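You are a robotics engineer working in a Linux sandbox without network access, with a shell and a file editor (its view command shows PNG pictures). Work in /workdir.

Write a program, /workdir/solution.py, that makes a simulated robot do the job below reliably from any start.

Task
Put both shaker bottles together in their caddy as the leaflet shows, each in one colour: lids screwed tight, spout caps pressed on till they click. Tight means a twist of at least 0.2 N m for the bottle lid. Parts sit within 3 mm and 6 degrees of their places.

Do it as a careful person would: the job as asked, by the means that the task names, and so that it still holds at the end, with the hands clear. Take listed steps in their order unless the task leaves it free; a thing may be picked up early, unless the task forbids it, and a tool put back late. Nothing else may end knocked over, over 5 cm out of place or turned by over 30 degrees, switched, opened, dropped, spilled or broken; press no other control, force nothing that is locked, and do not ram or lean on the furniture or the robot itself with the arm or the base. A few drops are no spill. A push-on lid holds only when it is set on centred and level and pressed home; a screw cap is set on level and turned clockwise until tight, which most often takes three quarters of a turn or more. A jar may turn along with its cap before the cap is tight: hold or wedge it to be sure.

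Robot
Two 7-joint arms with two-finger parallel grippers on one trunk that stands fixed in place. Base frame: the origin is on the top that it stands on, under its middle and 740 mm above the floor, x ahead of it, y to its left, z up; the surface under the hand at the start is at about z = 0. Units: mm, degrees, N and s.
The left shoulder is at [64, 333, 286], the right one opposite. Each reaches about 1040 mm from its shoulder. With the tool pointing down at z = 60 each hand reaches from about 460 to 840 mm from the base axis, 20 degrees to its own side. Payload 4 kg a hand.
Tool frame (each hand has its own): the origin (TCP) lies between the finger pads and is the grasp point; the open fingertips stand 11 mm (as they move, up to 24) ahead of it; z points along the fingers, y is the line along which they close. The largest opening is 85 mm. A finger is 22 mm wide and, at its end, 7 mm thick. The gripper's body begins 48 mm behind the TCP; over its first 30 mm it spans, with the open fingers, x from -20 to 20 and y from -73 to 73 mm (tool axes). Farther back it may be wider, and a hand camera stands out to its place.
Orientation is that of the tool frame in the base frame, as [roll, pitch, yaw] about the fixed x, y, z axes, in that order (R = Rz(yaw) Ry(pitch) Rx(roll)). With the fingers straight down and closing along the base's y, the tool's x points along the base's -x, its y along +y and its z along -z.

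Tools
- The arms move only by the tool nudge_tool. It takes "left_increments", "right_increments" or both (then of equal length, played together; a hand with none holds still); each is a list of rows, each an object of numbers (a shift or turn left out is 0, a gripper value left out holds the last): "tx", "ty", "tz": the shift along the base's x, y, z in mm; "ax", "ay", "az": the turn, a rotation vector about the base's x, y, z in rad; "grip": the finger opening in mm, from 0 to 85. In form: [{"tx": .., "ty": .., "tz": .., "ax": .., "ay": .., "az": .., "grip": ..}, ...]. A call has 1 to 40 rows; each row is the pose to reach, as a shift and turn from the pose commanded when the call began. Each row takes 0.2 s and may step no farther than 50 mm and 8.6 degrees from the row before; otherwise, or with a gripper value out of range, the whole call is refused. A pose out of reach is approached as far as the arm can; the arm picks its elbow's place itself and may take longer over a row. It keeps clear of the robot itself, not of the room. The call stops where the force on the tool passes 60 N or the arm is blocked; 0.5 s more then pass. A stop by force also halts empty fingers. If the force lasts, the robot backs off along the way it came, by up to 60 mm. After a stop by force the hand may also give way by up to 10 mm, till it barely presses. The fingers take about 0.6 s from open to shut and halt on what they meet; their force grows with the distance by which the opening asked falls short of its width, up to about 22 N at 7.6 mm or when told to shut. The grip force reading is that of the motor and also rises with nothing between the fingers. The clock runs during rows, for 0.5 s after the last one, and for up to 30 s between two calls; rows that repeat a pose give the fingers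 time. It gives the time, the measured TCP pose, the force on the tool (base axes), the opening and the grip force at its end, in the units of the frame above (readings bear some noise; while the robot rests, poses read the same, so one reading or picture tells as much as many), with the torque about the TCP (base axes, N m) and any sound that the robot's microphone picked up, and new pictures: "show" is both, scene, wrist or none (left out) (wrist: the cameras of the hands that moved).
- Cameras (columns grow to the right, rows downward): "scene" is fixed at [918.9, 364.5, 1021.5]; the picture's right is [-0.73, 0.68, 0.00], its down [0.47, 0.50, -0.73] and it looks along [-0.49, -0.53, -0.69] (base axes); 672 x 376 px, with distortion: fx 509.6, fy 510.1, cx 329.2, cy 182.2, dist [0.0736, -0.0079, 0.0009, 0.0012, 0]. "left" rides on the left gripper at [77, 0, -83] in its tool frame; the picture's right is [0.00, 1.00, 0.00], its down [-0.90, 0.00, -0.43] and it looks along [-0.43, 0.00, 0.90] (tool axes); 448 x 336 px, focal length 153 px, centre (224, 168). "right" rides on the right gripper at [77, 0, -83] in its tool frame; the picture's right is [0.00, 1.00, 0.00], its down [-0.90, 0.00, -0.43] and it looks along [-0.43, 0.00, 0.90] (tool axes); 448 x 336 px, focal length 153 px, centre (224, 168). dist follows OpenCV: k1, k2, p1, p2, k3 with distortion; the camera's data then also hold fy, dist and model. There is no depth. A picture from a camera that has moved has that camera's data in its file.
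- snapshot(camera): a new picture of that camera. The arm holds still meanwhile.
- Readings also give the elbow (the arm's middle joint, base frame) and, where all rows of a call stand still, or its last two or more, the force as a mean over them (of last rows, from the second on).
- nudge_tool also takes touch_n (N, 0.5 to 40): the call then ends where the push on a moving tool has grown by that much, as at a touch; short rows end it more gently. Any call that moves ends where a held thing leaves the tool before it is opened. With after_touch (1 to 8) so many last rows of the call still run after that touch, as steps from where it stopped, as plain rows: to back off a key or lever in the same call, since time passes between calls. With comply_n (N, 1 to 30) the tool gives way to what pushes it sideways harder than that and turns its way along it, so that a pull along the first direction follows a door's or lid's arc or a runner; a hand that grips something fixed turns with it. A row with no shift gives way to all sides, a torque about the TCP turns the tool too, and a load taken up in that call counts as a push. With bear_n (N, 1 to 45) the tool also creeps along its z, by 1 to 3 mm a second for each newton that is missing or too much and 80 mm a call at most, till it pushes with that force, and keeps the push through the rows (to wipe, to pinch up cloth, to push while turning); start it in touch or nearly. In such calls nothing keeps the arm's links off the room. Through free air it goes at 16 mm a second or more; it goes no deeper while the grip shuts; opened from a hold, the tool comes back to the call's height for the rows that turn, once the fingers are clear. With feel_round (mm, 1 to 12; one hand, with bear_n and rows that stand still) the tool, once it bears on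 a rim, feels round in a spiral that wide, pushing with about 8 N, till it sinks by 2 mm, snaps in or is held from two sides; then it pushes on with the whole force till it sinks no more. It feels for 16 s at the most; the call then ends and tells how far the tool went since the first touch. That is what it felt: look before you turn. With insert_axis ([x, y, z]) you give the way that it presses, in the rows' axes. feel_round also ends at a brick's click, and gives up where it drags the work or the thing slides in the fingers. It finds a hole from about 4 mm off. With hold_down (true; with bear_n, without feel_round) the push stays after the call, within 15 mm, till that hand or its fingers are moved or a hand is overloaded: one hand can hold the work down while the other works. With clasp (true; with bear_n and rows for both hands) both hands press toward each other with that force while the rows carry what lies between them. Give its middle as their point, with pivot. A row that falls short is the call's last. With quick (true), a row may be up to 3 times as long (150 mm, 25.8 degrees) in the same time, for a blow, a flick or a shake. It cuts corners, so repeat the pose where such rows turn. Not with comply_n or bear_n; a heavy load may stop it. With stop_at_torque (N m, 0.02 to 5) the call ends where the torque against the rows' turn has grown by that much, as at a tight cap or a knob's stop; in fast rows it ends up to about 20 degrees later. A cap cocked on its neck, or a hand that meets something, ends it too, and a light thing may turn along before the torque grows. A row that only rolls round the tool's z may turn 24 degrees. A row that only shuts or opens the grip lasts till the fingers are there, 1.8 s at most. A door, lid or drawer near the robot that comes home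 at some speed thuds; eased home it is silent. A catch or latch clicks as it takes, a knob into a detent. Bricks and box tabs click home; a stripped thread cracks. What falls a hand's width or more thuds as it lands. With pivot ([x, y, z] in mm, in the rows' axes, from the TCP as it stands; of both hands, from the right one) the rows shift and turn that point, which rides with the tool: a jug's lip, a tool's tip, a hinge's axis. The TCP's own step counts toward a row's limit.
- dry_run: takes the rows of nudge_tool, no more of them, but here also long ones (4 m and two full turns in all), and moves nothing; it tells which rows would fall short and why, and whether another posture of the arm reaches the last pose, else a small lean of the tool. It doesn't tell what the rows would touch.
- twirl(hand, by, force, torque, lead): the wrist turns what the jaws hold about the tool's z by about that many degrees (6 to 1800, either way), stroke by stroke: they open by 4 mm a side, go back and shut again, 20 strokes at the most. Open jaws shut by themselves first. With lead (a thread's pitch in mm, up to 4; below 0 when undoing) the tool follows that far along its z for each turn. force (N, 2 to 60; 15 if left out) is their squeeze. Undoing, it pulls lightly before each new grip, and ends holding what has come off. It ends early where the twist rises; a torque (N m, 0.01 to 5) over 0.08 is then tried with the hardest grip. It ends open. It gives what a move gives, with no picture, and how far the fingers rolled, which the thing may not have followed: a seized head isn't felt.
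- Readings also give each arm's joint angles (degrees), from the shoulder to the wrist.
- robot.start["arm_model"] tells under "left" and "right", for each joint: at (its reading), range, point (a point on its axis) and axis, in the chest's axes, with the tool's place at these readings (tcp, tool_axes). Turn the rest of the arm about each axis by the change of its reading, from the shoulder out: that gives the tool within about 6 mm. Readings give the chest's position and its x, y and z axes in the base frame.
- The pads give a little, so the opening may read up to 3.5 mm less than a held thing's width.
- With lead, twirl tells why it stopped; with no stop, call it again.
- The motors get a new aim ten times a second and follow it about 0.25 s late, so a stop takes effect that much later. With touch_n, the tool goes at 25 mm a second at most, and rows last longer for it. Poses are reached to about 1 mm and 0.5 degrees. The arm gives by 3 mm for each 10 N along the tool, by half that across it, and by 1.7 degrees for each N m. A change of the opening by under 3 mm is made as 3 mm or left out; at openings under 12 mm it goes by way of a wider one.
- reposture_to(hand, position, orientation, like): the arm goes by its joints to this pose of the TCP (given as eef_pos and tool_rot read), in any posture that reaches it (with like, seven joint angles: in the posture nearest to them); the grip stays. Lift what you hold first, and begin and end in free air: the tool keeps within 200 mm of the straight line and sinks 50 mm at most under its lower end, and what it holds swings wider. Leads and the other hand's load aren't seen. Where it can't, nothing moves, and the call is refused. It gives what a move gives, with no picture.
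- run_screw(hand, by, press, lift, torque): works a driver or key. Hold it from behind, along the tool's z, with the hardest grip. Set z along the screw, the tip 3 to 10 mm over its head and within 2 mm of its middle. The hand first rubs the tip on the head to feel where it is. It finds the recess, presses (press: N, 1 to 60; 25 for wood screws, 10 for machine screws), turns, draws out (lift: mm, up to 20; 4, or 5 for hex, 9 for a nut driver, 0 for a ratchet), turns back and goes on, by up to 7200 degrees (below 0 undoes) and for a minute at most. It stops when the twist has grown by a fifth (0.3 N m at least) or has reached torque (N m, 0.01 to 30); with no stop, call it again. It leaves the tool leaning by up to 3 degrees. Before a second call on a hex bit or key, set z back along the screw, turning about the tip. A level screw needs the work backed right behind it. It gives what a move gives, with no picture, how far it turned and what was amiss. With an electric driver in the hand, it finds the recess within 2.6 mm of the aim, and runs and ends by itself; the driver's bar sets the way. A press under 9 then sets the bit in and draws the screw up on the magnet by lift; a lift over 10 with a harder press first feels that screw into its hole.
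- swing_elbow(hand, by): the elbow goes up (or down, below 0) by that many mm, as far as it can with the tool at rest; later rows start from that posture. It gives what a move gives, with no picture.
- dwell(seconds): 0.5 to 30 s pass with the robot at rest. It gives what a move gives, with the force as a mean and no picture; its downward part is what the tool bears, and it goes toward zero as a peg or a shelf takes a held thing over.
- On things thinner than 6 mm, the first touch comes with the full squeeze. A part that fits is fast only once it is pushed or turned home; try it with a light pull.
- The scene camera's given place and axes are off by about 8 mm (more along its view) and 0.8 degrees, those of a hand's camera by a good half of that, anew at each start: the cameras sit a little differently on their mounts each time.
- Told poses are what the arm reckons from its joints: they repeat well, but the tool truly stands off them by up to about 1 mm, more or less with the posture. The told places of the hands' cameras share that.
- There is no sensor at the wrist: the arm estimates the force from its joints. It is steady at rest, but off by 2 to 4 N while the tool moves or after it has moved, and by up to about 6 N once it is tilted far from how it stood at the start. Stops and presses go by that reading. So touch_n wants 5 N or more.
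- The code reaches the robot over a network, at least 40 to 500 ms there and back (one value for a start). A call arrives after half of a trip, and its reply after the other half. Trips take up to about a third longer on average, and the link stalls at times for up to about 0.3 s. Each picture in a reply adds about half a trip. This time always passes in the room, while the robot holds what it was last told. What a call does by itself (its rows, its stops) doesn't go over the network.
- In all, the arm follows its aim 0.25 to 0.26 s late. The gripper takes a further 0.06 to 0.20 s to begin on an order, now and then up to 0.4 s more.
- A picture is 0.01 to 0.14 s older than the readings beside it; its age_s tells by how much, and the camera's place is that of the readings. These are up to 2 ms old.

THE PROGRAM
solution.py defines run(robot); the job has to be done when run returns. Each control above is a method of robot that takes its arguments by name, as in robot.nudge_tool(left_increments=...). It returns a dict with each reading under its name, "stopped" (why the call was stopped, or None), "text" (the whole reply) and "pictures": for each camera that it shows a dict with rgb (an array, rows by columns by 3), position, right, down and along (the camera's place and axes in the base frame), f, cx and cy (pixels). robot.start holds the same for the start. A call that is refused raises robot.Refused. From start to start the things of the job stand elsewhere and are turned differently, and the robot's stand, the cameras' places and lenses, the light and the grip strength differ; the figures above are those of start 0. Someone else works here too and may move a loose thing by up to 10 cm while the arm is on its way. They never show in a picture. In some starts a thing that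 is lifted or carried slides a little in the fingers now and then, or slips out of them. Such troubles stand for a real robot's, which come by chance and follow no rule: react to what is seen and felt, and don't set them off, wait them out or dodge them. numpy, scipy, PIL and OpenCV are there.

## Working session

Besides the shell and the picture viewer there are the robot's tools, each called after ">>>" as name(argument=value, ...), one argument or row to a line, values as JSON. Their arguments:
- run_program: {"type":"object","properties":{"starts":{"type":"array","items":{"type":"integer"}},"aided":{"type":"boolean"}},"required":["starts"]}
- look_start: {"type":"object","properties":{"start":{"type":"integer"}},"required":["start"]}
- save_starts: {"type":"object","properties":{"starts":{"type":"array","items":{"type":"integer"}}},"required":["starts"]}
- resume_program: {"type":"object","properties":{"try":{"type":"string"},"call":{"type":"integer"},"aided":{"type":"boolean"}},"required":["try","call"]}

Start 0 reads:
t: 0.0
left_eef_pos: [371.7, -57.6, 326.9]
left_tool_rot: [-179.9, 0.0, 180.0]
left_contact_force: [0.0, 0.0, 0.0]
left_wrist_torque: [0.0, 0.0, 0.0]
left_gripper_width: 85.1
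left_grasp_force: 0.0
left_joint angles: [53.8, 25.8, 4.6, 69.4, -2.0, 84.9, 130.6]
left_elbow: [173.0, 185.1, 664.0]
right_eef_pos: [208.3, -781.1, 278.8]
right_tool_rot: [180.0, 0.0, 180.0]
right_contact_force: [0.0, 0.0, 0.0]
right_wrist_torque: [0.0, 0.0, 0.0]
right_gripper_width: 85.1
right_grasp_force: 0.0
right_joint angles: [-56.2, 24.8, 24.3, 81.6, -10.3, 75.8, -98.9]
right_elbow: [155.0, -482.1, 667.0]
chest position: [-0.3, -0.2, 285.9]
chest axes: [[1.0, 0.0, 0.0], [0.0, 1.0, 0.0], [0.0, 0.0, 1.0]]
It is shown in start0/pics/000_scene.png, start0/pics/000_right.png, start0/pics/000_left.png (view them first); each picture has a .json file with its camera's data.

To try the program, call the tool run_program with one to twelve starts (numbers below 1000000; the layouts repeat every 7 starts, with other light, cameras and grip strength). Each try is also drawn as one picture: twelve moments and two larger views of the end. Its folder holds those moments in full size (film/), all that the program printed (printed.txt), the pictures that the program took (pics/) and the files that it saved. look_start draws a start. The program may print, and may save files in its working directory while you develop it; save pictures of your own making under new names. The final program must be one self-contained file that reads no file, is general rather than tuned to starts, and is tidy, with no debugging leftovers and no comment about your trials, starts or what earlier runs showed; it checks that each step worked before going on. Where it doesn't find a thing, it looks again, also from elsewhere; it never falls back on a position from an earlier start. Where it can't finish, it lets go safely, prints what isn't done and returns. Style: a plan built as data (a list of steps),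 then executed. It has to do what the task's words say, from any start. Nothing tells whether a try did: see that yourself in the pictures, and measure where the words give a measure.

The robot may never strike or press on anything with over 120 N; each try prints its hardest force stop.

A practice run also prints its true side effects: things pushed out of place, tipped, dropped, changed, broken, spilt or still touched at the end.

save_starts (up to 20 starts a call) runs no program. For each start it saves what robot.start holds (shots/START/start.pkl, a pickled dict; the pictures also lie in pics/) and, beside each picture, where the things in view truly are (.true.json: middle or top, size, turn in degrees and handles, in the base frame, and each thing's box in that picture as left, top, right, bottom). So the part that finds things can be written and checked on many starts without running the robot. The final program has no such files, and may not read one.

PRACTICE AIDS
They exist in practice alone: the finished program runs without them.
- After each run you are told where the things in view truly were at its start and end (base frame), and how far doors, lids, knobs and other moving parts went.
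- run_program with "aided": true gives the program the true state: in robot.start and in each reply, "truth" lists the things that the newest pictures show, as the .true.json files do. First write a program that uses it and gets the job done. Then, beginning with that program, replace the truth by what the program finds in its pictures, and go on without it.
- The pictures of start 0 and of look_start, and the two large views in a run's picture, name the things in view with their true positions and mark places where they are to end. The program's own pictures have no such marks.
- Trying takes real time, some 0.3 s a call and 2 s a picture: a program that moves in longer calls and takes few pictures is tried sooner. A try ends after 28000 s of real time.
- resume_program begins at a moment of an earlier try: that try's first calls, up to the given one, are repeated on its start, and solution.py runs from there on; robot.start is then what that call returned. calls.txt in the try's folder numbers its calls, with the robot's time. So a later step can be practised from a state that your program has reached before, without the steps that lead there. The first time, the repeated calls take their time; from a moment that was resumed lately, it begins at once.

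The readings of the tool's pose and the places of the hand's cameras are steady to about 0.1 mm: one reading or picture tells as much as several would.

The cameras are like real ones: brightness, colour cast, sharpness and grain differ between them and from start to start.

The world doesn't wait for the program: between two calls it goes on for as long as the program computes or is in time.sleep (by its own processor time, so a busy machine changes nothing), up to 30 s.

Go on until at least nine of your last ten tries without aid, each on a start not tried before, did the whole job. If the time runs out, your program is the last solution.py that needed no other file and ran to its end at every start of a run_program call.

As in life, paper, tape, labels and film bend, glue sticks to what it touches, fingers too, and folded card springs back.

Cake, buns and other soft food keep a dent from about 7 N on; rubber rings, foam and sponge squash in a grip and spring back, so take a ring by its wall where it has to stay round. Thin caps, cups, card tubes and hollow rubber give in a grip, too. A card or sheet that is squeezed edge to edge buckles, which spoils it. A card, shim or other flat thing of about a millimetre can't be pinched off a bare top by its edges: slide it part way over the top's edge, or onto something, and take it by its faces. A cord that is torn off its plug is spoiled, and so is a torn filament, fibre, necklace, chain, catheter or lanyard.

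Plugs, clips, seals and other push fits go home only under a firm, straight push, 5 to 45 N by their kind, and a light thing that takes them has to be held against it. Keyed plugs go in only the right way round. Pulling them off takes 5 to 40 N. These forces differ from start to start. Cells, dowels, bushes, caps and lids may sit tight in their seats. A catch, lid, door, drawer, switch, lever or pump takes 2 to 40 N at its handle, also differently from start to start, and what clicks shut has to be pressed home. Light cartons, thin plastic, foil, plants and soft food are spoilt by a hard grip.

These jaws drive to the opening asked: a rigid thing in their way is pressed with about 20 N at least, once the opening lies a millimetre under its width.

```bash
cd /workdir; ls -laR . | head -50; cat start0/pics/*.json; nproc; python3 -V; python3 -c "import cv2, scipy, numpy; print(cv2.__version__, scipy.__version__, numpy.__version__)"
```

```text
.:
total 16
drwxr-xr-x  4 agent agent 4096 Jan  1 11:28 .
drwxr-xr-x 22 root  root  4096 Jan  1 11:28 ..
drwxr-xr-x  2 agent agent 4096 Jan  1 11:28 pics
drwxr-xr-x  3 agent agent 4096 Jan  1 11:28 start0

./pics:
total 8
drwxr-xr-x 2 agent agent 4096 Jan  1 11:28 .
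drwxr-xr-x 4 agent agent 4096 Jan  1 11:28 ..

./start0:
total 12
drwxr-xr-x 3 agent agent 4096 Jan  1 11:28 .
drwxr-xr-x 4 agent agent 4096 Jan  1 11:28 ..
drwxr-xr-x 2 agent agent 4096 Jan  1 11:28 pics

./start0/pics:
total 824
drwxr-xr-x 2 agent agent   4096 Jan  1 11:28 .
drwxr-xr-x 3 agent agent   4096 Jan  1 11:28 ..
-rw-r--r-- 1 agent agent    194 Jan  1  1970 000_left.json
-rw-r--r-- 1 agent agent 230083 Jan  1  1970 000_left.png
-rw-r--r-- 1 agent agent    191 Jan  1  1970 000_right.json
-rw-r--r-- 1 agent agent 223532 Jan  1  1970 000_right.png
-rw-r--r-- 1 agent agent    271 Jan  1  1970 000_scene.json
-rw-r--r-- 1 agent agent 362514 Jan  1  1970 000_scene.png
{"position": [294.6, -56.9, 410.2], "right": [0.0018, 1.0, -0.0019], "down": [0.9028, -0.0007, 0.4301], "along": [0.4301, -0.0024, -0.9028], "f": 153.3, "cx": 224.0, "cy": 168.0, "age_s": 0.026}{"position": [131.9, -781.4, 361.8], "right": [0.0012, 1.0, 0.0], "down": [0.9031, -0.0011, 0.4296], "along": [0.4296, -0.0005, -0.9031], "f": 153.3, "cx": 224.0, "cy": 168.0, "age_s": 0.025}{"position": [918.9, 364.5, 1021.5], "right": [-0.7321, 0.6812, 0.0], "down": [0.469, 0.504, -0.7253], "along": [-0.4941, -0.531, -0.6885], "f": 509.6, "cx": 329.2, "cy": 182.2, "fy": 510.1, "dist": [0.0736, -0.0079, 0.0009, 0.0012, 0], "model": "radial", "age_s": 0.029}2
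Python 3.13.15
4.12.0 1.16.1 2.3.5
```

View /workdir/start0/pics/000_scene.png

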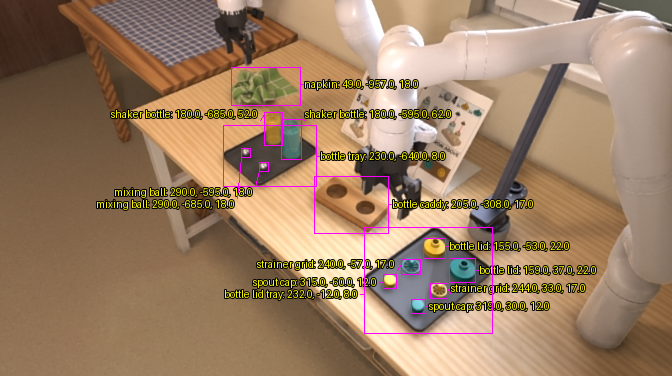

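View /workdir/start0/pics/000_left.png

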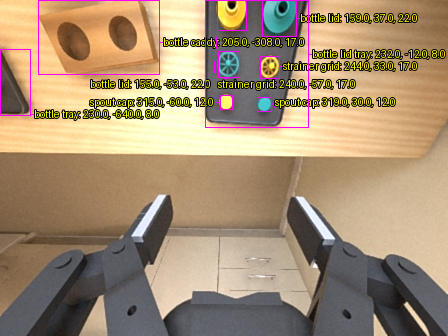

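View /workdir/start0/pics/000_right.png

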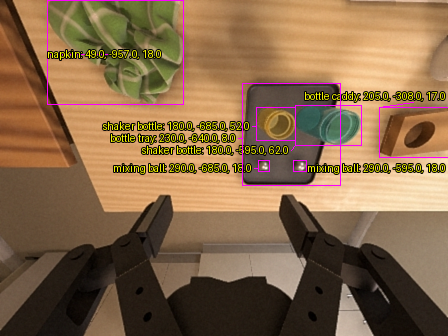

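>>> save_starts(
  starts=[0,1,2,3,4,5,6,7,8,9,10,11,12,13],
)

```text
shots/0: start.pkl, pics/000_scene.true.json, pics/000_right.true.json, pics/000_left.true.json
shots/1: start.pkl, pics/000_scene.true.json, pics/000_right.true.json, pics/000_left.true.json
shots/2: start.pkl, pics/000_scene.true.json, pics/000_right.true.json, pics/000_left.true.json
shots/3: start.pkl, pics/000_scene.true.json, pics/000_right.true.json, pics/000_left.true.json
shots/4: start.pkl, pics/000_scene.true.json, pics/000_right.true.json, pics/000_left.true.json
shots/5: start.pkl, pics/000_scene.true.json, pics/000_right.true.json, pics/000_left.true.json
shots/6: start.pkl, pics/000_scene.true.json, pics/000_right.true.json, pics/000_left.true.json
shots/7: start.pkl, pics/000_scene.true.json, pics/000_right.true.json, pics/000_left.true.json
shots/8: start.pkl, pics/000_scene.true.json, pics/000_right.true.json, pics/000_left.true.json
shots/9: start.pkl, pics/000_scene.true.json, pics/000_right.true.json, pics/000_left.true.json
shots/10: start.pkl, pics/000_scene.true.json, pics/000_right.true.json, pics/000_left.true.json
shots/11: start.pkl, pics/000_scene.true.json, pics/000_right.true.json, pics/000_left.true.json
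shots/12: start.pkl, pics/000_scene.true.json, pics/000_right.true.json, pics/000_left.true.json
shots/13: start.pkl, pics/000_scene.true.json, pics/000_right.true.json, pics/000_left.true.json
```

```bash
cd /workdir; ls -R shots/0; cat shots/0/pics/000_scene.true.json; echo; cat shots/0/pics/000_left.true.json; python3 -c "
import pickle
d=pickle.load(open('shots/0/start.pkl','rb'))
for k,v in d.items():
    if k=='pictures':
        for c,p in v.items(): print(c,{a:(b if a!='rgb' else b.shape) for a,b in p.items()})
    else: print(k,repr(v))
"
```

```text
shots/0:
pics
start.pkl

shots/0/pics:
000_left.json
000_left.png
000_left.true.json
000_right.json
000_right.png
000_right.true.json
000_scene.json
000_scene.png
000_scene.true.json
{"time_s": 0.0, "things": [{"name": "bottle caddy", "centre": [205.0, -308.0, 17.0], "size": [190.0, 90.0, 34.0], "yaw": 98.0, "tilt": 0, "foot_top_z": [0.0, 34.0], "box": [314, 176, 388, 233]}, {"name": "shaker bottle", "centre": [180.0, -595.0, 62.0], "size": [58.0, 58.0, 116.0], "yaw": 90.0, "tilt": 0, "foot_top_z": [4.0, 120.0], "box": [281, 119, 301, 159]}, {"name": "mixing ball", "centre": [290.0, -595.0, 18.0], "size": [28.0, 28.0, 28.0], "yaw": 90.0, "tilt": 0, "foot_top_z": [4.0, 32.0], "box": [259, 162, 268, 171]}, {"name": "strainer grid", "centre": [240.0, -57.0, 17.0], "size": [46.0, 46.0, 25.0], "yaw": 87.0, "tilt": 0, "foot_top_z": [4.0, 29.0], "box": [401, 259, 420, 274]}, {"name": "shaker bottle", "centre": [180.0, -685.0, 52.0], "size": [51.0, 51.0, 96.0], "yaw": 90.0, "tilt": 0, "foot_top_z": [4.0, 100.0], "box": [264, 112, 282, 145]}, {"name": "mixing ball", "centre": [290.0, -685.0, 18.0], "size": [28.0, 28.0, 28.0], "yaw": 90.0, "tilt": 0, "foot_top_z": [4.0, 32.0], "box": [241, 148, 250, 157]}, {"name": "strainer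 grid", "centre": [244.0, 33.0, 17.0], "size": [39.0, 39.0, 25.0], "yaw": 87.0, "tilt": 0, "foot_top_z": [4.0, 29.0], "box": [430, 283, 447, 298]}, {"name": "bottle lid", "centre": [159.0, 37.0, 22.0], "size": [60.0, 60.0, 35.0], "yaw": 87.0, "tilt": 0, "foot_top_z": [4.0, 39.0], "box": [449, 258, 475, 282]}, {"name": "spout cap", "centre": [319.0, 30.0, 12.0], "size": [30.0, 30.0, 16.0], "yaw": 87.0, "tilt": 0, "foot_top_z": [4.0, 20.0], "box": [411, 299, 425, 313]}, {"name": "bottle lid", "centre": [155.0, -53.0, 22.0], "size": [53.0, 53.0, 35.0], "yaw": 87.0, "tilt": 0, "foot_top_z": [4.0, 39.0], "box": [423, 238, 445, 258]}, {"name": "spout cap", "centre": [315.0, -60.0, 12.0], "size": [30.0, 30.0, 16.0], "yaw": 87.0, "tilt": 0, "foot_top_z": [4.0, 20.0], "box": [383, 274, 396, 288]}, {"name": "bottle tray", "centre": [230.0, -640.0, 8.0], "size": [190.0, 240.0, 16.0], "yaw": 90.0, "tilt": 0, "foot_top_z": [0.0, 16.0], "box": [223, 125, 316, 186]}, {"name": "napkin", "centre": [49.0, -957.0, 18.0], "corners": [[124.0, -894.0, 22.0], [-67.0, -847.0, 1.0], [-84.0, -1013.0, 25.0], [51.0, -1072.0, 8.0]], "top_z": 60.0, "own_corners": [[85.0, -911.0, 1.0], [134.0, -979.0, 15.0], [20.0, -1058.0, 1.0], [-67.0, -847.0, 1.0]], "lies_open": 0.32, "box": [231, 67, 300, 105]}, {"name": "bottle lid tray", "centre": [232.0, -12.0, 8.0], "size": [190.0, 270.0, 16.0], "yaw": 87.0, "tilt": 0, "foot_top_z": [0.0, 16.0], "box": [364, 227, 492, 333]}]}
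{"time_s": 0.0, "things": [{"name": "bottle caddy", "centre": [205.0, -308.0, 17.0], "size": [190.0, 90.0, 34.0], "yaw": 98.0, "tilt": 0, "foot_top_z": [0.0, 34.0], "box": [38, 0, 159, 74]}, {"name": "shaker bottle", "centre": [180.0, -595.0, 62.0], "size": [58.0, 58.0, 116.0], "yaw": 90.0, "tilt": 0, "foot_top_z": [4.0, 120.0]}, {"name": "mixing ball", "centre": [290.0, -595.0, 18.0], "size": [28.0, 28.0, 28.0], "yaw": 90.0, "tilt": 0, "foot_top_z": [4.0, 32.0]}, {"name": "strainer grid", "centre": [240.0, -57.0, 17.0], "size": [46.0, 46.0, 25.0], "yaw": 87.0, "tilt": 0, "foot_top_z": [4.0, 29.0], "box": [218, 51, 239, 77]}, {"name": "shaker bottle", "centre": [180.0, -685.0, 52.0], "size": [51.0, 51.0, 96.0], "yaw": 90.0, "tilt": 0, "foot_top_z": [4.0, 100.0]}, {"name": "mixing ball", "centre": [290.0, -685.0, 18.0], "size": [28.0, 28.0, 28.0], "yaw": 90.0, "tilt": 0, "foot_top_z": [4.0, 32.0]}, {"name": "strainer grid", "centre": [244.0, 33.0, 17.0], "size": [39.0, 39.0, 25.0], "yaw": 87.0, "tilt": 0, "foot_top_z": [4.0, 29.0], "box": [260, 56, 279, 78]}, {"name": "bottle lid", "centre": [159.0, 37.0, 22.0], "size": [60.0, 60.0, 35.0], "yaw": 87.0, "tilt": 0, "foot_top_z": [4.0, 39.0], "box": [262, 0, 296, 36]}, {"name": "spout cap", "centre": [319.0, 30.0, 12.0], "size": [30.0, 30.0, 16.0], "yaw": 87.0, "tilt": 0, "foot_top_z": [4.0, 20.0], "box": [257, 97, 271, 111]}, {"name": "bottle lid", "centre": [155.0, -53.0, 22.0], "size": [53.0, 53.0, 35.0], "yaw": 87.0, "tilt": 0, "foot_top_z": [4.0, 39.0], "box": [217, 0, 246, 30]}, {"name": "spout cap", "centre": [315.0, -60.0, 12.0], "size": [30.0, 30.0, 16.0], "yaw": 87.0, "tilt": 0, "foot_top_z": [4.0, 20.0], "box": [220, 95, 232, 109]}, {"name": "bottle tray", "centre": [230.0, -640.0, 8.0], "size": [190.0, 240.0, 16.0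], "yaw": 90.0, "tilt": 0, "foot_top_z": [0.0, 16.0], "box": [0, 49, 30, 115]}, {"name": "napkin", "centre": [49.0, -957.0, 18.0], "corners": [[124.0, -894.0, 22.0], [-67.0, -847.0, 1.0], [-84.0, -1013.0, 25.0], [51.0, -1072.0, 8.0]], "top_z": 60.0, "own_corners": [[85.0, -911.0, 1.0], [134.0, -979.0, 15.0], [20.0, -1058.0, 1.0], [-67.0, -847.0, 1.0]], "lies_open": 0.32}, {"name": "bottle lid tray", "centre": [232.0, -12.0, 8.0], "size": [190.0, 270.0, 16.0], "yaw": 87.0, "tilt": 0, "foot_top_z": [0.0, 16.0], "box": [205, 0, 308, 127]}]}stopped None
text 't: 0.0\nleft_eef_pos: [371.7, -57.6, 326.9]\nleft_tool_rot: [-179.9, 0.0, 180.0]\nleft_contact_force: [0.0, 0.0, 0.0]\nleft_wrist_torque: [0.0, 0.0, 0.0]\nleft_gripper_width: 85.1\nleft_grasp_force: 0.0\nleft_joint angles: [53.8, 25.8, 4.6, 69.4, -2.0, 84.9, 130.6]\nleft_elbow: [173.0, 185.1, 664.0]\nright_eef_pos: [208.3, -781.1, 278.8]\nright_tool_rot: [180.0, 0.0, 180.0]\nright_contact_force: [0.0, 0.0, 0.0]\nright_wrist_torque: [0.0, 0.0, 0.0]\nright_gripper_width: 85.1\nright_grasp_force: 0.0\nright_joint angles: [-56.2, 24.8, 24.3, 81.6, -10.3, 75.8, -98.9]\nright_elbow: [155.0, -482.1, 667.0]\nchest position: [-0.3, -0.2, 285.9]\nchest axes: [[1.0, 0.0, 0.0], [0.0, 1.0, 0.0], [0.0, 0.0, 1.0]]'
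t 0.0
left_eef_pos [371.7, -57.6, 326.9]
left_tool_rot [-179.9, 0.0, 180.0]
left_contact_force [0.0, 0.0, 0.0]
left_wrist_torque [0.0, 0.0, 0.0]
left_gripper_width 85.1
left_grasp_force 0.0
left_joint angles [53.8, 25.8, 4.6, 69.4, -2.0, 84.9, 130.6]
left_elbow [173.0, 185.1, 664.0]
right_eef_pos [208.3, -781.1, 278.8]
right_tool_rot [180.0, 0.0, 180.0]
right_contact_force [0.0, 0.0, 0.0]
right_wrist_torque [0.0, 0.0, 0.0]
right_gripper_width 85.1
right_grasp_force 0.0
right_joint angles [-56.2, 24.8, 24.3, 81.6, -10.3, 75.8, -98.9]
right_elbow [155.0, -482.1, 667.0]
chest position [-0.3, -0.2, 285.9]
chest axes [[1.0, 0.0, 0.0], [0.0, 1.0, 0.0], [0.0, 0.0, 1.0]]
scene {'position': array([ 918.9,  364.5, 1021.5]), 'right': array([-0.7321,  0.6812,  0.    ]), 'down': array([ 0.469 ,  0.504 , -0.7253]), 'along': array([-0.4941, -0.531 , -0.6885]), 'f': 509.6, 'cx': 329.2, 'cy': 182.2, 'fy': 510.1, 'dist': array([ 0.0736, -0.0079,  0.0009,  0.0012,  0.    ]), 'model': 'radial', 'age_s': 0.029, 'rgb': (376, 672, 3)}
right {'position': array([ 131.9, -781.4,  361.8]), 'right': array([0.0012, 1.    , 0.    ]), 'down': array([ 0.9031, -0.0011,  0.4296]), 'along': array([ 4.296e-01, -5.000e-04, -9.031e-01]), 'f': 153.3, 'cx': 224.0, 'cy': 168.0, 'age_s': 0.025, 'rgb': (336, 448, 3)}
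left {'position': array([294.6, -56.9, 410.2]), 'right': array([ 0.0018,  1.    , -0.0019]), 'down': array([ 9.028e-01, -7.000e-04,  4.301e-01]), 'along': array([ 0.4301, -0.0024, -0.9028]), 'f': 153.3, 'cx': 224.0, 'cy': 168.0, 'age_s': 0.026, 'rgb': (336, 448, 3)}
arm_model {'left': {'at': [53.75, 25.81, 4.61, 69.35, -2.03, 84.85, 130.59], 'range': [[-175.0, 175.0], [-126.0, 126.0], [-175.0, 175.0], [2.0, 145.0], [-175.0, 175.0], [-117.0, 117.0], [-175.0, 175.0]], 'point': [[60.0, 330.0, -128.3], [64.3, 333.2, 0.0], [123.6, 263.1, 189.4], [172.9, 185.1, 378.6], [303.1, 23.3, 359.9], [371.6, -57.0, 350.5], [371.6, -57.3, 183.1]], 'axis': [[0.0, 0.0, -1.0], [0.8065, 0.5913, 0.0], [0.2574, -0.3511, 0.9003], [0.7611, 0.6477, 0.035], [0.6479, -0.7566, -0.0886], [0.7595, 0.6505, -0.0003], [0.0005, -0.0011, -1.0]], 'slides': [False, False, False, False, False, False, False], 'tcp': [371.6, -57.4, 41.0], 'tool_axes': [[-1.0, 0.0002, -0.0005], [0.0002, 1.0, -0.0011], [0.0005, -0.0011, -1.0]]}, 'right': {'at': [-56.19, 24.8, 24.32, 81.62, -10.28, 75.81, -98.93], 'range': [[-175.0, 175.0], [-126.0, 126.0], [-175.0, 175.0], [2.0, 145.0], [-175.0, 175.0], [-117.0, 117.0], [-175.0, 175.0]], 'point': [[60.0, -330.0, -128.3], [55.5, -333.0, 0.0], [99.3, -409.9, 191.0], [154.6, -481.9, 380.9], [192.2, -680.3, 328.5], [208.3, -781.7, 302.5], [208.5, -781.5, 135.0]], 'axis': [[0.0, 0.0, 1.0], [0.8309, 0.5564, 0.0], [-0.2334, 0.3485, -0.9078], [0.9652, 0.1963, -0.1728], [-0.1507, 0.9575, 0.2459], [0.9878, 0.1555, 0.0002], [-0.0001, -0.0008, 1.0]], 'slides': [False, False, False, False, False, False, False], 'tcp': [208.5, -781.4, -7.0], 'tool_axes': [[-1.0, -0.0002, -0.0001], [-0.0002, 1.0, 0.0008], [0.0001, 0.0008, -1.0]]}}
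```

```bash
cd /workdir; mkdir -p w; cat > w/m.py <<'E'
import pickle, numpy as np, json
from PIL import Image
ims=[]
for s in range(8):
    d=pickle.load(open(f'shots/{s}/start.pkl','rb'))
    ims.append(d['pictures']['scene']['rgb'])
rows=[np.hstack(ims[i:i+2]) for i in range(0,8,2)]
Image.fromarray(np.vstack(rows)).save('w/scenes.png')
for s in range(14):
    d=pickle.load(open(f'shots/{s}/start.pkl','rb'))
    print('---',s,d['left_eef_pos'],d['right_eef_pos'],d['pictures']['scene']['position'], d['chest position'])
    T={}
    for c in ['scene','left','right']:
        for t in json.load(open(f'shots/{s}/pics/000_{c}.true.json'))['things']:
            T[(t['name'],tuple(t['centre']))]=t
    for k in sorted(T):
        t=T[k]; print('  ',t['name'],t['centre'],t.get('size'),t.get('yaw'),t.get('foot_top_z'))
E
python3 w/m.py
```

```text
--- 0 [371.7, -57.6, 326.9] [208.3, -781.1, 278.8] [ 918.9  364.5 1021.5] [-0.3, -0.2, 285.9]
   bottle caddy [205.0, -308.0, 17.0] [190.0, 90.0, 34.0] 98.0 [0.0, 34.0]
   bottle lid [155.0, -53.0, 22.0] [53.0, 53.0, 35.0] 87.0 [4.0, 39.0]
   bottle lid [159.0, 37.0, 22.0] [60.0, 60.0, 35.0] 87.0 [4.0, 39.0]
   bottle lid tray [232.0, -12.0, 8.0] [190.0, 270.0, 16.0] 87.0 [0.0, 16.0]
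   bottle tray [230.0, -640.0, 8.0] [190.0, 240.0, 16.0] 90.0 [0.0, 16.0]
   mixing ball [290.0, -685.0, 18.0] [28.0, 28.0, 28.0] 90.0 [4.0, 32.0]
   mixing ball [290.0, -595.0, 18.0] [28.0, 28.0, 28.0] 90.0 [4.0, 32.0]
   napkin [49.0, -957.0, 18.0] None None None
   shaker bottle [180.0, -685.0, 52.0] [51.0, 51.0, 96.0] 90.0 [4.0, 100.0]
   shaker bottle [180.0, -595.0, 62.0] [58.0, 58.0, 116.0] 90.0 [4.0, 120.0]
   spout cap [315.0, -60.0, 12.0] [30.0, 30.0, 16.0] 87.0 [4.0, 20.0]
   spout cap [319.0, 30.0, 12.0] [30.0, 30.0, 16.0] 87.0 [4.0, 20.0]
   strainer grid [240.0, -57.0, 17.0] [46.0, 46.0, 25.0] 87.0 [4.0, 29.0]
   strainer grid [244.0, 33.0, 17.0] [39.0, 39.0, 25.0] 87.0 [4.0, 29.0]
--- 1 [542.6, -20.8, 335.1] [165.9, -662.0, 337.0] [ 561.7 -423.7 1017.5] [-0.3, -0.1, 285.9]
   bottle caddy [206.0, -323.0, 17.0] [190.0, 90.0, 34.0] 103.0 [0.0, 34.0]
   bottle lid [132.0, 37.0, 22.0] [60.0, 60.0, 35.0] 91.0 [4.0, 39.0]
   bottle lid [134.0, -53.0, 22.0] [53.0, 53.0, 35.0] 91.0 [4.0, 39.0]
   bottle tray [230.0, -640.0, 8.0] [190.0, 240.0, 16.0] 90.0 [0.0, 16.0]
   mixing ball [290.0, -685.0, 18.0] [28.0, 28.0, 28.0] 90.0 [4.0, 32.0]
   mixing ball [290.0, -595.0, 18.0] [28.0, 28.0, 28.0] 90.0 [4.0, 32.0]
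   shaker bottle [180.0, -685.0, 52.0] [51.0, 51.0, 96.0] 90.0 [4.0, 100.0]
   shaker bottle [180.0, -595.0, 62.0] [58.0, 58.0, 116.0] 90.0 [4.0, 120.0]
   spout cap [292.0, 40.0, 12.0] [30.0, 30.0, 16.0] 91.0 [4.0, 20.0]
   spout cap [294.0, -50.0, 12.0] [30.0, 30.0, 16.0] 91.0 [4.0, 20.0]
   strainer grid [217.0, 38.0, 17.0] [39.0, 39.0, 25.0] 91.0 [4.0, 29.0]
   strainer grid [219.0, -52.0, 17.0] [46.0, 46.0, 25.0] 91.0 [4.0, 29.0]
--- 2 [375.7, -22.0, 276.8] [434.8, -451.5, 271.2] [-485.2  386.7 1528. ] [-0.1, -0.1, 285.7]
   bottle caddy [205.0, -377.0, 17.0] [190.0, 90.0, 34.0] -94.0 [0.0, 34.0]
   bottle lid [235.0, -759.0, 22.0] [60.0, 60.0, 35.0] -96.0 [4.0, 39.0]
   bottle lid [245.0, -670.0, 22.0] [53.0, 53.0, 35.0] -96.0 [4.0, 39.0]
   bottle tray [179.0, -73.0, 8.0] [190.0, 240.0, 16.0] -90.0 [0.0, 16.0]
   mixing ball [119.0, -118.0, 18.0] [28.0, 28.0, 28.0] -90.0 [4.0, 32.0]
   mixing ball [119.0, -28.0, 18.0] [28.0, 28.0, 28.0] -90.0 [4.0, 32.0]
   napkin [351.0, 257.0, 18.0] None None None
   shaker bottle [229.0, -118.0, 62.0] [58.0, 58.0, 116.0] -90.0 [4.0, 120.0]
   shaker bottle [229.0, -28.0, 52.0] [51.0, 51.0, 96.0] -90.0 [4.0, 100.0]
   shaker leaflet [479.0, -355.0, 133.0] [420.0, 193.0, 265.0] -85.0 [0.0, 265.0]
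   spout cap [76.0, -741.0, 12.0] [30.0, 30.0, 16.0] -96.0 [4.0, 20.0]
   spout cap [86.0, -652.0, 12.0] [30.0, 30.0, 16.0] -96.0 [4.0, 20.0]
   strainer grid [151.0, -750.0, 17.0] [39.0, 39.0, 25.0] -96.0 [4.0, 29.0]
   strainer grid [161.0, -660.0, 17.0] [46.0, 46.0, 25.0] -96.0 [4.0, 29.0]
--- 3 [372.5, -53.3, 266.3] [209.5, -781.0, 303.9] [1039.   306.4  957.2] [0.0, -0.0, 285.7]
   bottle caddy [222.0, -382.0, 17.0] [190.0, 90.0, 34.0] 127.0 [0.0, 34.0]
   bottle lid [135.0, 21.0, 22.0] [60.0, 60.0, 35.0] 103.0 [4.0, 39.0]
   bottle lid [155.0, -67.0, 22.0] [53.0, 53.0, 35.0] 103.0 [4.0, 39.0]
   bottle lid tray [218.0, -7.0, 8.0] [190.0, 270.0, 16.0] 103.0 [0.0, 16.0]
   bottle tray [230.0, -640.0, 8.0] [190.0, 240.0, 16.0] 90.0 [0.0, 16.0]
   mixing ball [290.0, -685.0, 18.0] [28.0, 28.0, 28.0] 90.0 [4.0, 32.0]
   mixing ball [290.0, -595.0, 18.0] [28.0, 28.0, 28.0] 90.0 [4.0, 32.0]
   napkin [49.0, -957.0, 18.0] None None None
   shaker bottle [180.0, -685.0, 52.0] [51.0, 51.0, 96.0] 90.0 [4.0, 100.0]
   shaker bottle [180.0, -595.0, 62.0] [58.0, 58.0, 116.0] 90.0 [4.0, 120.0]
   spout cap [291.0, 56.0, 12.0] [30.0, 30.0, 16.0] 103.0 [4.0, 20.0]
   spout cap [311.0, -32.0, 12.0] [30.0, 30.0, 16.0] 103.0 [4.0, 20.0]
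   strainer grid [218.0, 40.0, 17.0] [39.0, 39.0, 25.0] 103.0 [4.0, 29.0]
   strainer grid [237.0, -48.0, 17.0] [46.0, 46.0, 25.0] 103.0 [4.0, 29.0]
--- 4 [373.5, -46.8, 260.5] [208.0, -781.4, 293.4] [  971.1 -1041.7  1020.5] [0.0, -0.3, 285.8]
   bottle caddy [195.0, -352.0, 17.0] [190.0, 90.0, 34.0] 99.0 [0.0, 34.0]
   bottle lid [143.0, -57.0, 22.0] [53.0, 53.0, 35.0] 87.0 [4.0, 39.0]
   bottle lid [147.0, 33.0, 22.0] [60.0, 60.0, 35.0] 87.0 [4.0, 39.0]
   bottle lid tray [220.0, -16.0, 8.0] [190.0, 270.0, 16.0] 87.0 [0.0, 16.0]
   bottle tray [224.0, -629.0, 8.0] [190.0, 240.0, 16.0] 93.0 [0.0, 16.0]
   mixing ball [282.0, -582.0, 18.0] [28.0, 28.0, 28.0] 93.0 [4.0, 32.0]
   mixing ball [286.0, -672.0, 18.0] [28.0, 28.0, 28.0] 93.0 [4.0, 32.0]
   napkin [49.0, -957.0, 18.0] None None None
   shaker bottle [172.0, -587.0, 62.0] [58.0, 58.0, 116.0] 93.0 [4.0, 120.0]
   shaker bottle [176.0, -677.0, 52.0] [51.0, 51.0, 96.0] 93.0 [4.0, 100.0]
   spout cap [302.0, -65.0, 12.0] [30.0, 30.0, 16.0] 87.0 [4.0, 20.0]
   spout cap [307.0, 24.0, 12.0] [30.0, 30.0, 16.0] 87.0 [4.0, 20.0]
   strainer grid [227.0, -61.0, 17.0] [46.0, 46.0, 25.0] 87.0 [4.0, 29.0]
   strainer grid [232.0, 29.0, 17.0] [39.0, 39.0, 25.0] 87.0 [4.0, 29.0]
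--- 5 [453.3, -73.5, 358.0] [168.2, -662.5, 323.8] [ 672.8 -919.7  741.8] [0.1, -0.0, 285.8]
   bottle caddy [214.0, -319.0, 17.0] [190.0, 90.0, 34.0] 102.0 [0.0, 34.0]
   bottle lid [208.0, 5.0, 22.0] [53.0, 53.0, 35.0] 90.0 [4.0, 39.0]
   bottle lid [208.0, 95.0, 22.0] [60.0, 60.0, 35.0] 90.0 [4.0, 39.0]
   bottle lid tray [283.0, 50.0, 8.0] [190.0, 270.0, 16.0] 90.0 [0.0, 16.0]
   bottle tray [280.0, -590.0, 8.0] [190.0, 240.0, 16.0] 90.0 [0.0, 16.0]
   mixing ball [340.0, -635.0, 18.0] [28.0, 28.0, 28.0] 90.0 [4.0, 32.0]
   mixing ball [340.0, -545.0, 18.0] [28.0, 28.0, 28.0] 90.0 [4.0, 32.0]
   napkin [99.0, -907.0, 18.0] None None None
   shaker bottle [230.0, -635.0, 52.0] [51.0, 51.0, 96.0] 90.0 [4.0, 100.0]
   shaker bottle [230.0, -545.0, 62.0] [58.0, 58.0, 116.0] 90.0 [4.0, 120.0]
   spout cap [368.0, 5.0, 12.0] [30.0, 30.0, 16.0] 90.0 [4.0, 20.0]
   spout cap [368.0, 95.0, 12.0] [30.0, 30.0, 16.0] 90.0 [4.0, 20.0]
   strainer grid [293.0, 5.0, 17.0] [46.0, 46.0, 25.0] 90.0 [4.0, 29.0]
   strainer grid [293.0, 95.0, 17.0] [39.0, 39.0, 25.0] 90.0 [4.0, 29.0]
--- 6 [541.8, -42.4, 321.7] [66.2, -680.2, 329.3] [ 562.7 -316.3 1084.7] [0.0, 0.1, 285.8]
   bottle caddy [200.0, -351.0, 17.0] [190.0, 90.0, 34.0] 77.0 [0.0, 34.0]
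   bottle lid [163.0, 17.0, 22.0] [60.0, 60.0, 35.0] 100.0 [4.0, 39.0]
   bottle lid [179.0, -72.0, 22.0] [53.0, 53.0, 35.0] 100.0 [4.0, 39.0]
   bottle lid tray [245.0, -15.0, 8.0] [190.0, 270.0, 16.0] 100.0 [0.0, 16.0]
   bottle tray [222.0, -643.0, 8.0] [190.0, 240.0, 16.0] 91.0 [0.0, 16.0]
   mixing ball [282.0, -597.0, 18.0] [28.0, 28.0, 28.0] 91.0 [4.0, 32.0]
   mixing ball [283.0, -687.0, 18.0] [28.0, 28.0, 28.0] 91.0 [4.0, 32.0]
   napkin [49.0, -957.0, 18.0] None None None
   shaker bottle [172.0, -599.0, 62.0] [58.0, 58.0, 116.0] 91.0 [4.0, 120.0]
   shaker bottle [173.0, -689.0, 52.0] [51.0, 51.0, 96.0] 91.0 [4.0, 100.0]
   spout cap [321.0, 44.0, 12.0] [30.0, 30.0, 16.0] 100.0 [4.0, 20.0]
   spout cap [336.0, -44.0, 12.0] [30.0, 30.0, 16.0] 100.0 [4.0, 20.0]
   strainer grid [247.0, 32.0, 17.0] [39.0, 39.0, 25.0] 100.0 [4.0, 29.0]
   strainer grid [262.0, -57.0, 17.0] [46.0, 46.0, 25.0] 100.0 [4.0, 29.0]
--- 7 [541.2, -50.0, 305.8] [206.2, -781.2, 303.8] [ 469.5 -353.3 1092.8] [-0.0, -0.1, 285.7]
   bottle caddy [205.0, -308.0, 17.0] [190.0, 90.0, 34.0] 98.0 [0.0, 34.0]
   bottle lid [155.0, -53.0, 22.0] [53.0, 53.0, 35.0] 87.0 [4.0, 39.0]
   bottle lid [159.0, 37.0, 22.0] [60.0, 60.0, 35.0] 87.0 [4.0, 39.0]
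   bottle lid tray [232.0, -12.0, 8.0] [190.0, 270.0, 16.0] 87.0 [0.0, 16.0]
   bottle tray [230.0, -640.0, 8.0] [190.0, 240.0, 16.0] 90.0 [0.0, 16.0]
   mixing ball [290.0, -685.0, 18.0] [28.0, 28.0, 28.0] 90.0 [4.0, 32.0]
   mixing ball [290.0, -595.0, 18.0] [28.0, 28.0, 28.0] 90.0 [4.0, 32.0]
   napkin [49.0, -957.0, 18.0] None None None
   shaker bottle [180.0, -685.0, 52.0] [51.0, 51.0, 96.0] 90.0 [4.0, 100.0]
   shaker bottle [180.0, -595.0, 62.0] [58.0, 58.0, 116.0] 90.0 [4.0, 120.0]
   spout cap [315.0, -60.0, 12.0] [30.0, 30.0, 16.0] 87.0 [4.0, 20.0]
   spout cap [319.0, 30.0, 12.0] [30.0, 30.0, 16.0] 87.0 [4.0, 20.0]
   strainer grid [240.0, -57.0, 17.0] [46.0, 46.0, 25.0] 87.0 [4.0, 29.0]
   strainer grid [244.0, 33.0, 17.0] [39.0, 39.0, 25.0] 87.0 [4.0, 29.0]
--- 8 [451.8, -85.7, 264.7] [64.7, -679.9, 353.0] [ 420.2 -340.  1062.6] [0.1, 0.1, 285.8]
   bottle caddy [206.0, -323.0, 17.0] [190.0, 90.0, 34.0] 103.0 [0.0, 34.0]
   bottle lid [132.0, 37.0, 22.0] [60.0, 60.0, 35.0] 91.0 [4.0, 39.0]
   bottle lid [134.0, -53.0, 22.0] [53.0, 53.0, 35.0] 91.0 [4.0, 39.0]
   bottle lid tray [208.0, -7.0, 8.0] [190.0, 270.0, 16.0] 91.0 [0.0, 16.0]
   bottle tray [230.0, -640.0, 8.0] [190.0, 240.0, 16.0] 90.0 [0.0, 16.0]
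   mixing ball [290.0, -685.0, 18.0] [28.0, 28.0, 28.0] 90.0 [4.0, 32.0]
   mixing ball [290.0, -595.0, 18.0] [28.0, 28.0, 28.0] 90.0 [4.0, 32.0]
   napkin [49.0, -957.0, 18.0] None None None
   shaker bottle [180.0, -685.0, 52.0] [51.0, 51.0, 96.0] 90.0 [4.0, 100.0]
   shaker bottle [180.0, -595.0, 62.0] [58.0, 58.0, 116.0] 90.0 [4.0, 120.0]
   spout cap [292.0, 40.0, 12.0] [30.0, 30.0, 16.0] 91.0 [4.0, 20.0]
   spout cap [294.0, -50.0, 12.0] [30.0, 30.0, 16.0] 91.0 [4.0, 20.0]
   strainer grid [217.0, 38.0, 17.0] [39.0, 39.0, 25.0] 91.0 [4.0, 29.0]
   strainer grid [219.0, -52.0, 17.0] [46.0, 46.0, 25.0] 91.0 [4.0, 29.0]
--- 9 [538.6, -72.4, 302.2] [62.2, -676.5, 317.6] [-333.4  142.9  782.1] [-0.0, -0.1, 285.8]
   bottle caddy [205.0, -378.0, 17.0] [190.0, 90.0, 34.0] -94.0 [0.0, 34.0]
   bottle lid [235.0, -759.0, 22.0] [60.0, 60.0, 35.0] -96.0 [4.0, 39.0]
   bottle lid [245.0, -670.0, 22.0] [53.0, 53.0, 35.0] -96.0 [4.0, 39.0]
   bottle lid tray [166.0, -706.0, 8.0] [190.0, 270.0, 16.0] -96.0 [0.0, 16.0]
   mixing ball [119.0, -118.0, 18.0] [28.0, 28.0, 28.0] -90.0 [4.0, 32.0]
   mixing ball [119.0, -28.0, 18.0] [28.0, 28.0, 28.0] -90.0 [4.0, 32.0]
   shaker bottle [229.0, -118.0, 62.0] [58.0, 58.0, 116.0] -90.0 [4.0, 120.0]
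   shaker bottle [229.0, -28.0, 52.0] [51.0, 51.0, 96.0] -90.0 [4.0, 100.0]
   shaker leaflet [479.0, -355.0, 133.0] [420.0, 193.0, 265.0] -85.0 [0.0, 265.0]
   spout cap [76.0, -741.0, 12.0] [30.0, 30.0, 16.0] -96.0 [4.0, 20.0]
   spout cap [86.0, -652.0, 12.0] [30.0, 30.0, 16.0] -96.0 [4.0, 20.0]
   strainer grid [151.0, -750.0, 17.0] [39.0, 39.0, 25.0] -96.0 [4.0, 29.0]
   strainer grid [161.0, -660.0, 17.0] [46.0, 46.0, 25.0] -96.0 [4.0, 29.0]
--- 10 [373.0, -49.2, 265.0] [388.6, -429.6, 339.8] [ 781.5 -995.2  470.3] [-0.0, 0.1, 285.7]
   bottle caddy [222.0, -382.0, 17.0] [190.0, 90.0, 34.0] 127.0 [0.0, 34.0]
   bottle lid [135.0, 21.0, 22.0] [60.0, 60.0, 35.0] 103.0 [4.0, 39.0]
   bottle lid [155.0, -67.0, 22.0] [53.0, 53.0, 35.0] 103.0 [4.0, 39.0]
   bottle lid tray [218.0, -7.0, 8.0] [190.0, 270.0, 16.0] 103.0 [0.0, 16.0]
   bottle tray [230.0, -640.0, 8.0] [190.0, 240.0, 16.0] 90.0 [0.0, 16.0]
   mixing ball [290.0, -685.0, 18.0] [28.0, 28.0, 28.0] 90.0 [4.0, 32.0]
   mixing ball [290.0, -595.0, 18.0] [28.0, 28.0, 28.0] 90.0 [4.0, 32.0]
   shaker bottle [180.0, -685.0, 52.0] [51.0, 51.0, 96.0] 90.0 [4.0, 100.0]
   shaker bottle [180.0, -595.0, 62.0] [58.0, 58.0, 116.0] 90.0 [4.0, 120.0]
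   spout cap [291.0, 56.0, 12.0] [30.0, 30.0, 16.0] 103.0 [4.0, 20.0]
   spout cap [311.0, -32.0, 12.0] [30.0, 30.0, 16.0] 103.0 [4.0, 20.0]
   strainer grid [218.0, 39.0, 17.0] [39.0, 39.0, 25.0] 103.0 [4.0, 29.0]
   strainer grid [237.0, -48.0, 17.0] [46.0, 46.0, 25.0] 103.0 [4.0, 29.0]
--- 11 [538.6, -71.6, 327.6] [208.1, -781.9, 296.7] [  980.7 -1119.4   940.9] [0.1, 0.0, 285.9]
   bottle caddy [195.0, -352.0, 17.0] [190.0, 90.0, 34.0] 99.0 [0.0, 34.0]
   bottle lid [143.0, -57.0, 22.0] [53.0, 53.0, 35.0] 87.0 [4.0, 39.0]
   bottle lid [147.0, 33.0, 22.0] [60.0, 60.0, 35.0] 87.0 [4.0, 39.0]
   bottle tray [224.0, -629.0, 8.0] [190.0, 240.0, 16.0] 93.0 [0.0, 16.0]
   mixing ball [282.0, -582.0, 18.0] [28.0, 28.0, 28.0] 93.0 [4.0, 32.0]
   mixing ball [286.0, -672.0, 18.0] [28.0, 28.0, 28.0] 93.0 [4.0, 32.0]
   napkin [49.0, -957.0, 18.0] None None None
   shaker bottle [172.0, -587.0, 62.0] [58.0, 58.0, 116.0] 93.0 [4.0, 120.0]
   shaker bottle [176.0, -677.0, 52.0] [51.0, 51.0, 96.0] 93.0 [4.0, 100.0]
   spout cap [302.0, -65.0, 12.0] [30.0, 30.0, 16.0] 87.0 [4.0, 20.0]
   spout cap [307.0, 24.0, 12.0] [30.0, 30.0, 16.0] 87.0 [4.0, 20.0]
   strainer grid [227.0, -61.0, 17.0] [46.0, 46.0, 25.0] 87.0 [4.0, 29.0]
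   strainer grid [232.0, 29.0, 17.0] [39.0, 39.0, 25.0] 87.0 [4.0, 29.0]
--- 12 [374.6, -39.5, 344.8] [329.2, -472.8, 325.8] [ 872.9 -774.7  721.6] [-0.1, -0.0, 285.8]
   bottle caddy [214.0, -319.0, 17.0] [190.0, 90.0, 34.0] 102.0 [0.0, 34.0]
   bottle lid [208.0, 4.0, 22.0] [53.0, 53.0, 35.0] 90.0 [4.0, 39.0]
   bottle lid [208.0, 94.0, 22.0] [60.0, 60.0, 35.0] 90.0 [4.0, 39.0]
   bottle lid tray [283.0, 50.0, 8.0] [190.0, 270.0, 16.0] 90.0 [0.0, 16.0]
   bottle tray [280.0, -590.0, 8.0] [190.0, 240.0, 16.0] 90.0 [0.0, 16.0]
   mixing ball [340.0, -635.0, 18.0] [28.0, 28.0, 28.0] 90.0 [4.0, 32.0]
   mixing ball [340.0, -545.0, 18.0] [28.0, 28.0, 28.0] 90.0 [4.0, 32.0]
   shaker bottle [230.0, -635.0, 52.0] [51.0, 51.0, 96.0] 90.0 [4.0, 100.0]
   shaker bottle [230.0, -545.0, 62.0] [58.0, 58.0, 116.0] 90.0 [4.0, 120.0]
   spout cap [368.0, 5.0, 12.0] [30.0, 30.0, 16.0] 90.0 [4.0, 20.0]
   spout cap [368.0, 95.0, 12.0] [30.0, 30.0, 16.0] 90.0 [4.0, 20.0]
   strainer grid [293.0, 5.0, 17.0] [46.0, 46.0, 25.0] 90.0 [4.0, 29.0]
   strainer grid [293.0, 95.0, 17.0] [39.0, 39.0, 25.0] 90.0 [4.0, 29.0]
--- 13 [376.3, -11.3, 276.5] [62.1, -677.7, 339.7] [ 1373.  -1289.3  1021.5] [-0.1, 0.1, 285.9]
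   bottle caddy [200.0, -351.0, 17.0] [190.0, 90.0, 34.0] 77.0 [0.0, 34.0]
   bottle lid [163.0, 17.0, 22.0] [60.0, 60.0, 35.0] 100.0 [4.0, 39.0]
   bottle lid [179.0, -72.0, 22.0] [53.0, 53.0, 35.0] 100.0 [4.0, 39.0]
   bottle lid tray [245.0, -15.0, 8.0] [190.0, 270.0, 16.0] 100.0 [0.0, 16.0]
   bottle tray [222.0, -643.0, 8.0] [190.0, 240.0, 16.0] 91.0 [0.0, 16.0]
   mixing ball [282.0, -597.0, 18.0] [28.0, 28.0, 28.0] 91.0 [4.0, 32.0]
   mixing ball [283.0, -687.0, 18.0] [28.0, 28.0, 28.0] 91.0 [4.0, 32.0]
   napkin [49.0, -957.0, 18.0] None None None
   shaker bottle [172.0, -599.0, 62.0] [58.0, 58.0, 116.0] 91.0 [4.0, 120.0]
   shaker bottle [173.0, -689.0, 52.0] [51.0, 51.0, 96.0] 91.0 [4.0, 100.0]
   spout cap [321.0, 44.0, 12.0] [30.0, 30.0, 16.0] 100.0 [4.0, 20.0]
   spout cap [336.0, -44.0, 12.0] [30.0, 30.0, 16.0] 100.0 [4.0, 20.0]
   strainer grid [247.0, 32.0, 17.0] [39.0, 39.0, 25.0] 100.0 [4.0, 29.0]
   strainer grid [262.0, -57.0, 17.0] [46.0, 46.0, 25.0] 100.0 [4.0, 29.0]
```

View /workdir/w/scenes.png

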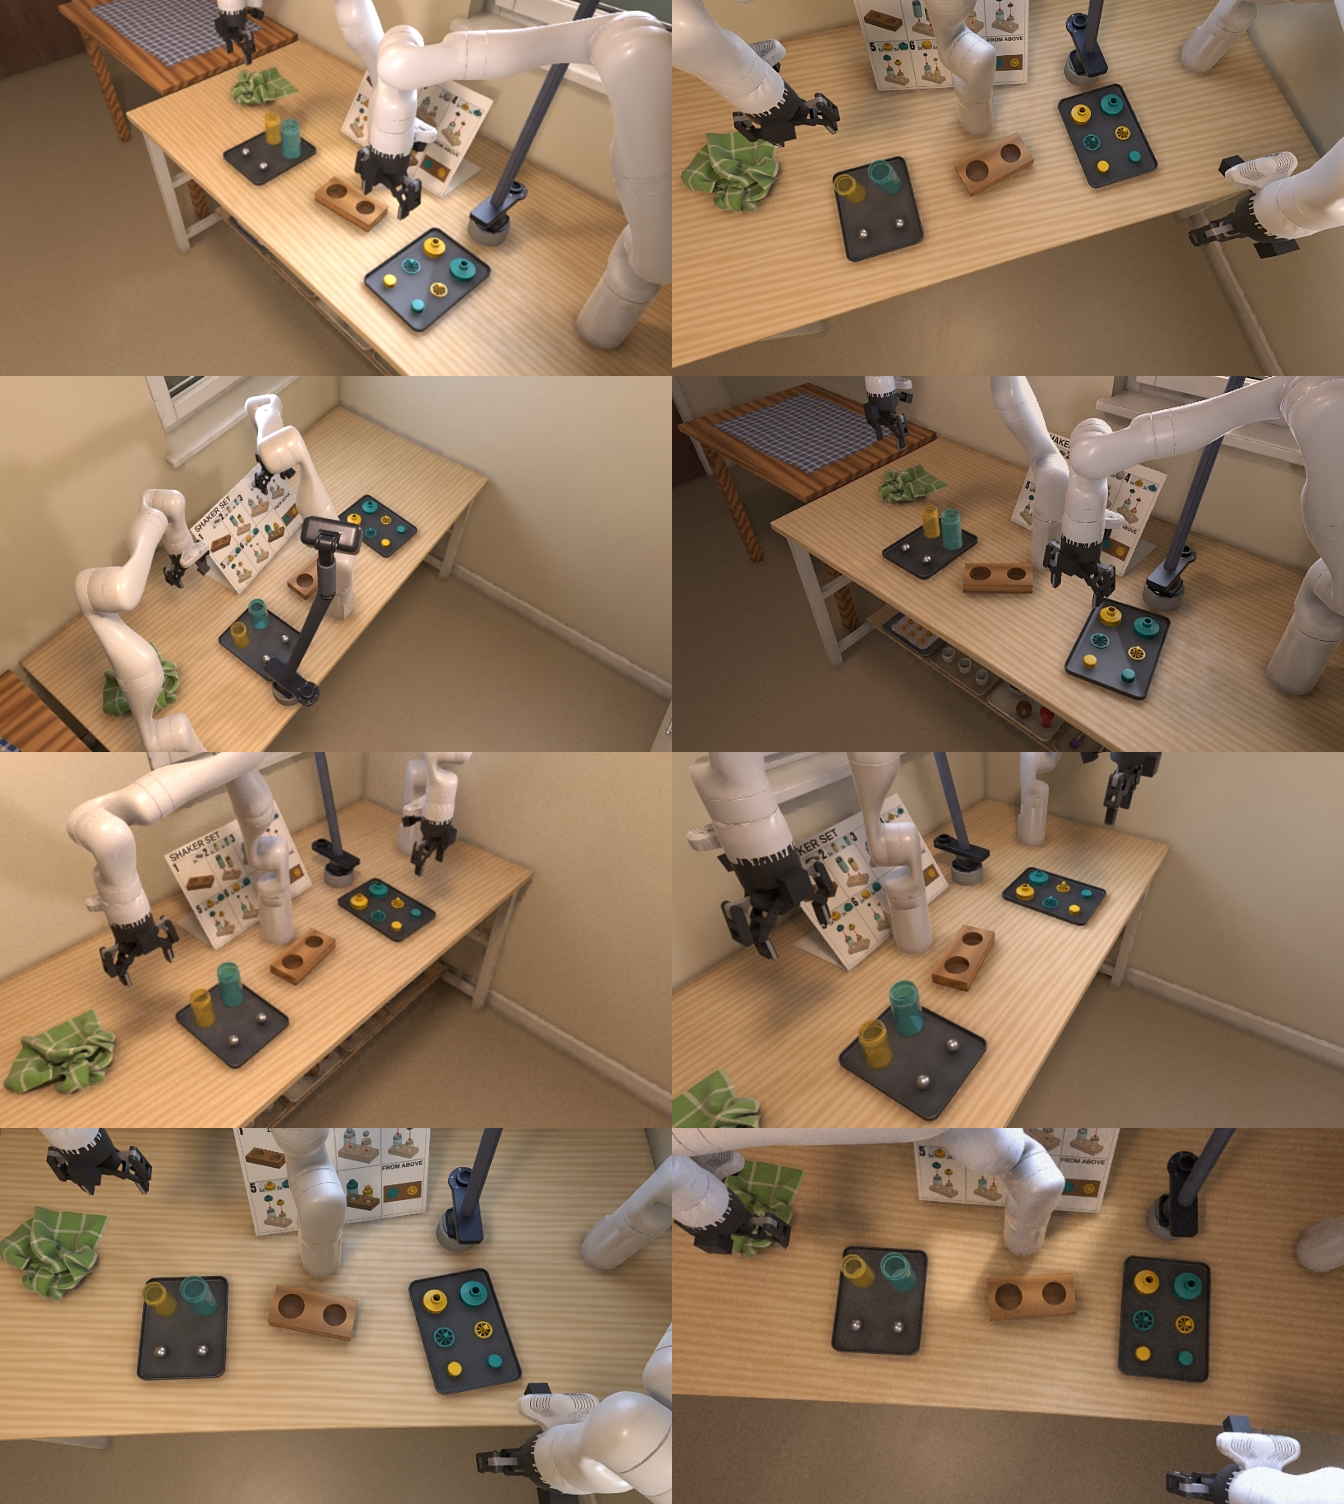

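```bash
cd /workdir; cat > w/m2.py <<'E'
import pickle, numpy as np, json
from PIL import Image
ims=[]
for s in range(8,14):
    d=pickle.load(open(f'shots/{s}/start.pkl','rb'))
    ims.append(d['pictures']['scene']['rgb'])
rows=[np.hstack(ims[i:i+2]) for i in range(0,6,2)]
Image.fromarray(np.vstack(rows)).save('w/scenes2.png')
ims=[]
for s in range(14):
    d=pickle.load(open(f'shots/{s}/start.pkl','rb'))
    ims.append(np.hstack([d['pictures'][c]['rgb'] for c in ['right','left']]))
rows=[np.hstack(ims[i:i+2]) for i in range(0,8,2)]
Image.fromarray(np.vstack(rows)).save('w/wrists.png')
E
python3 w/m2.py
```

```text
(no output)
```

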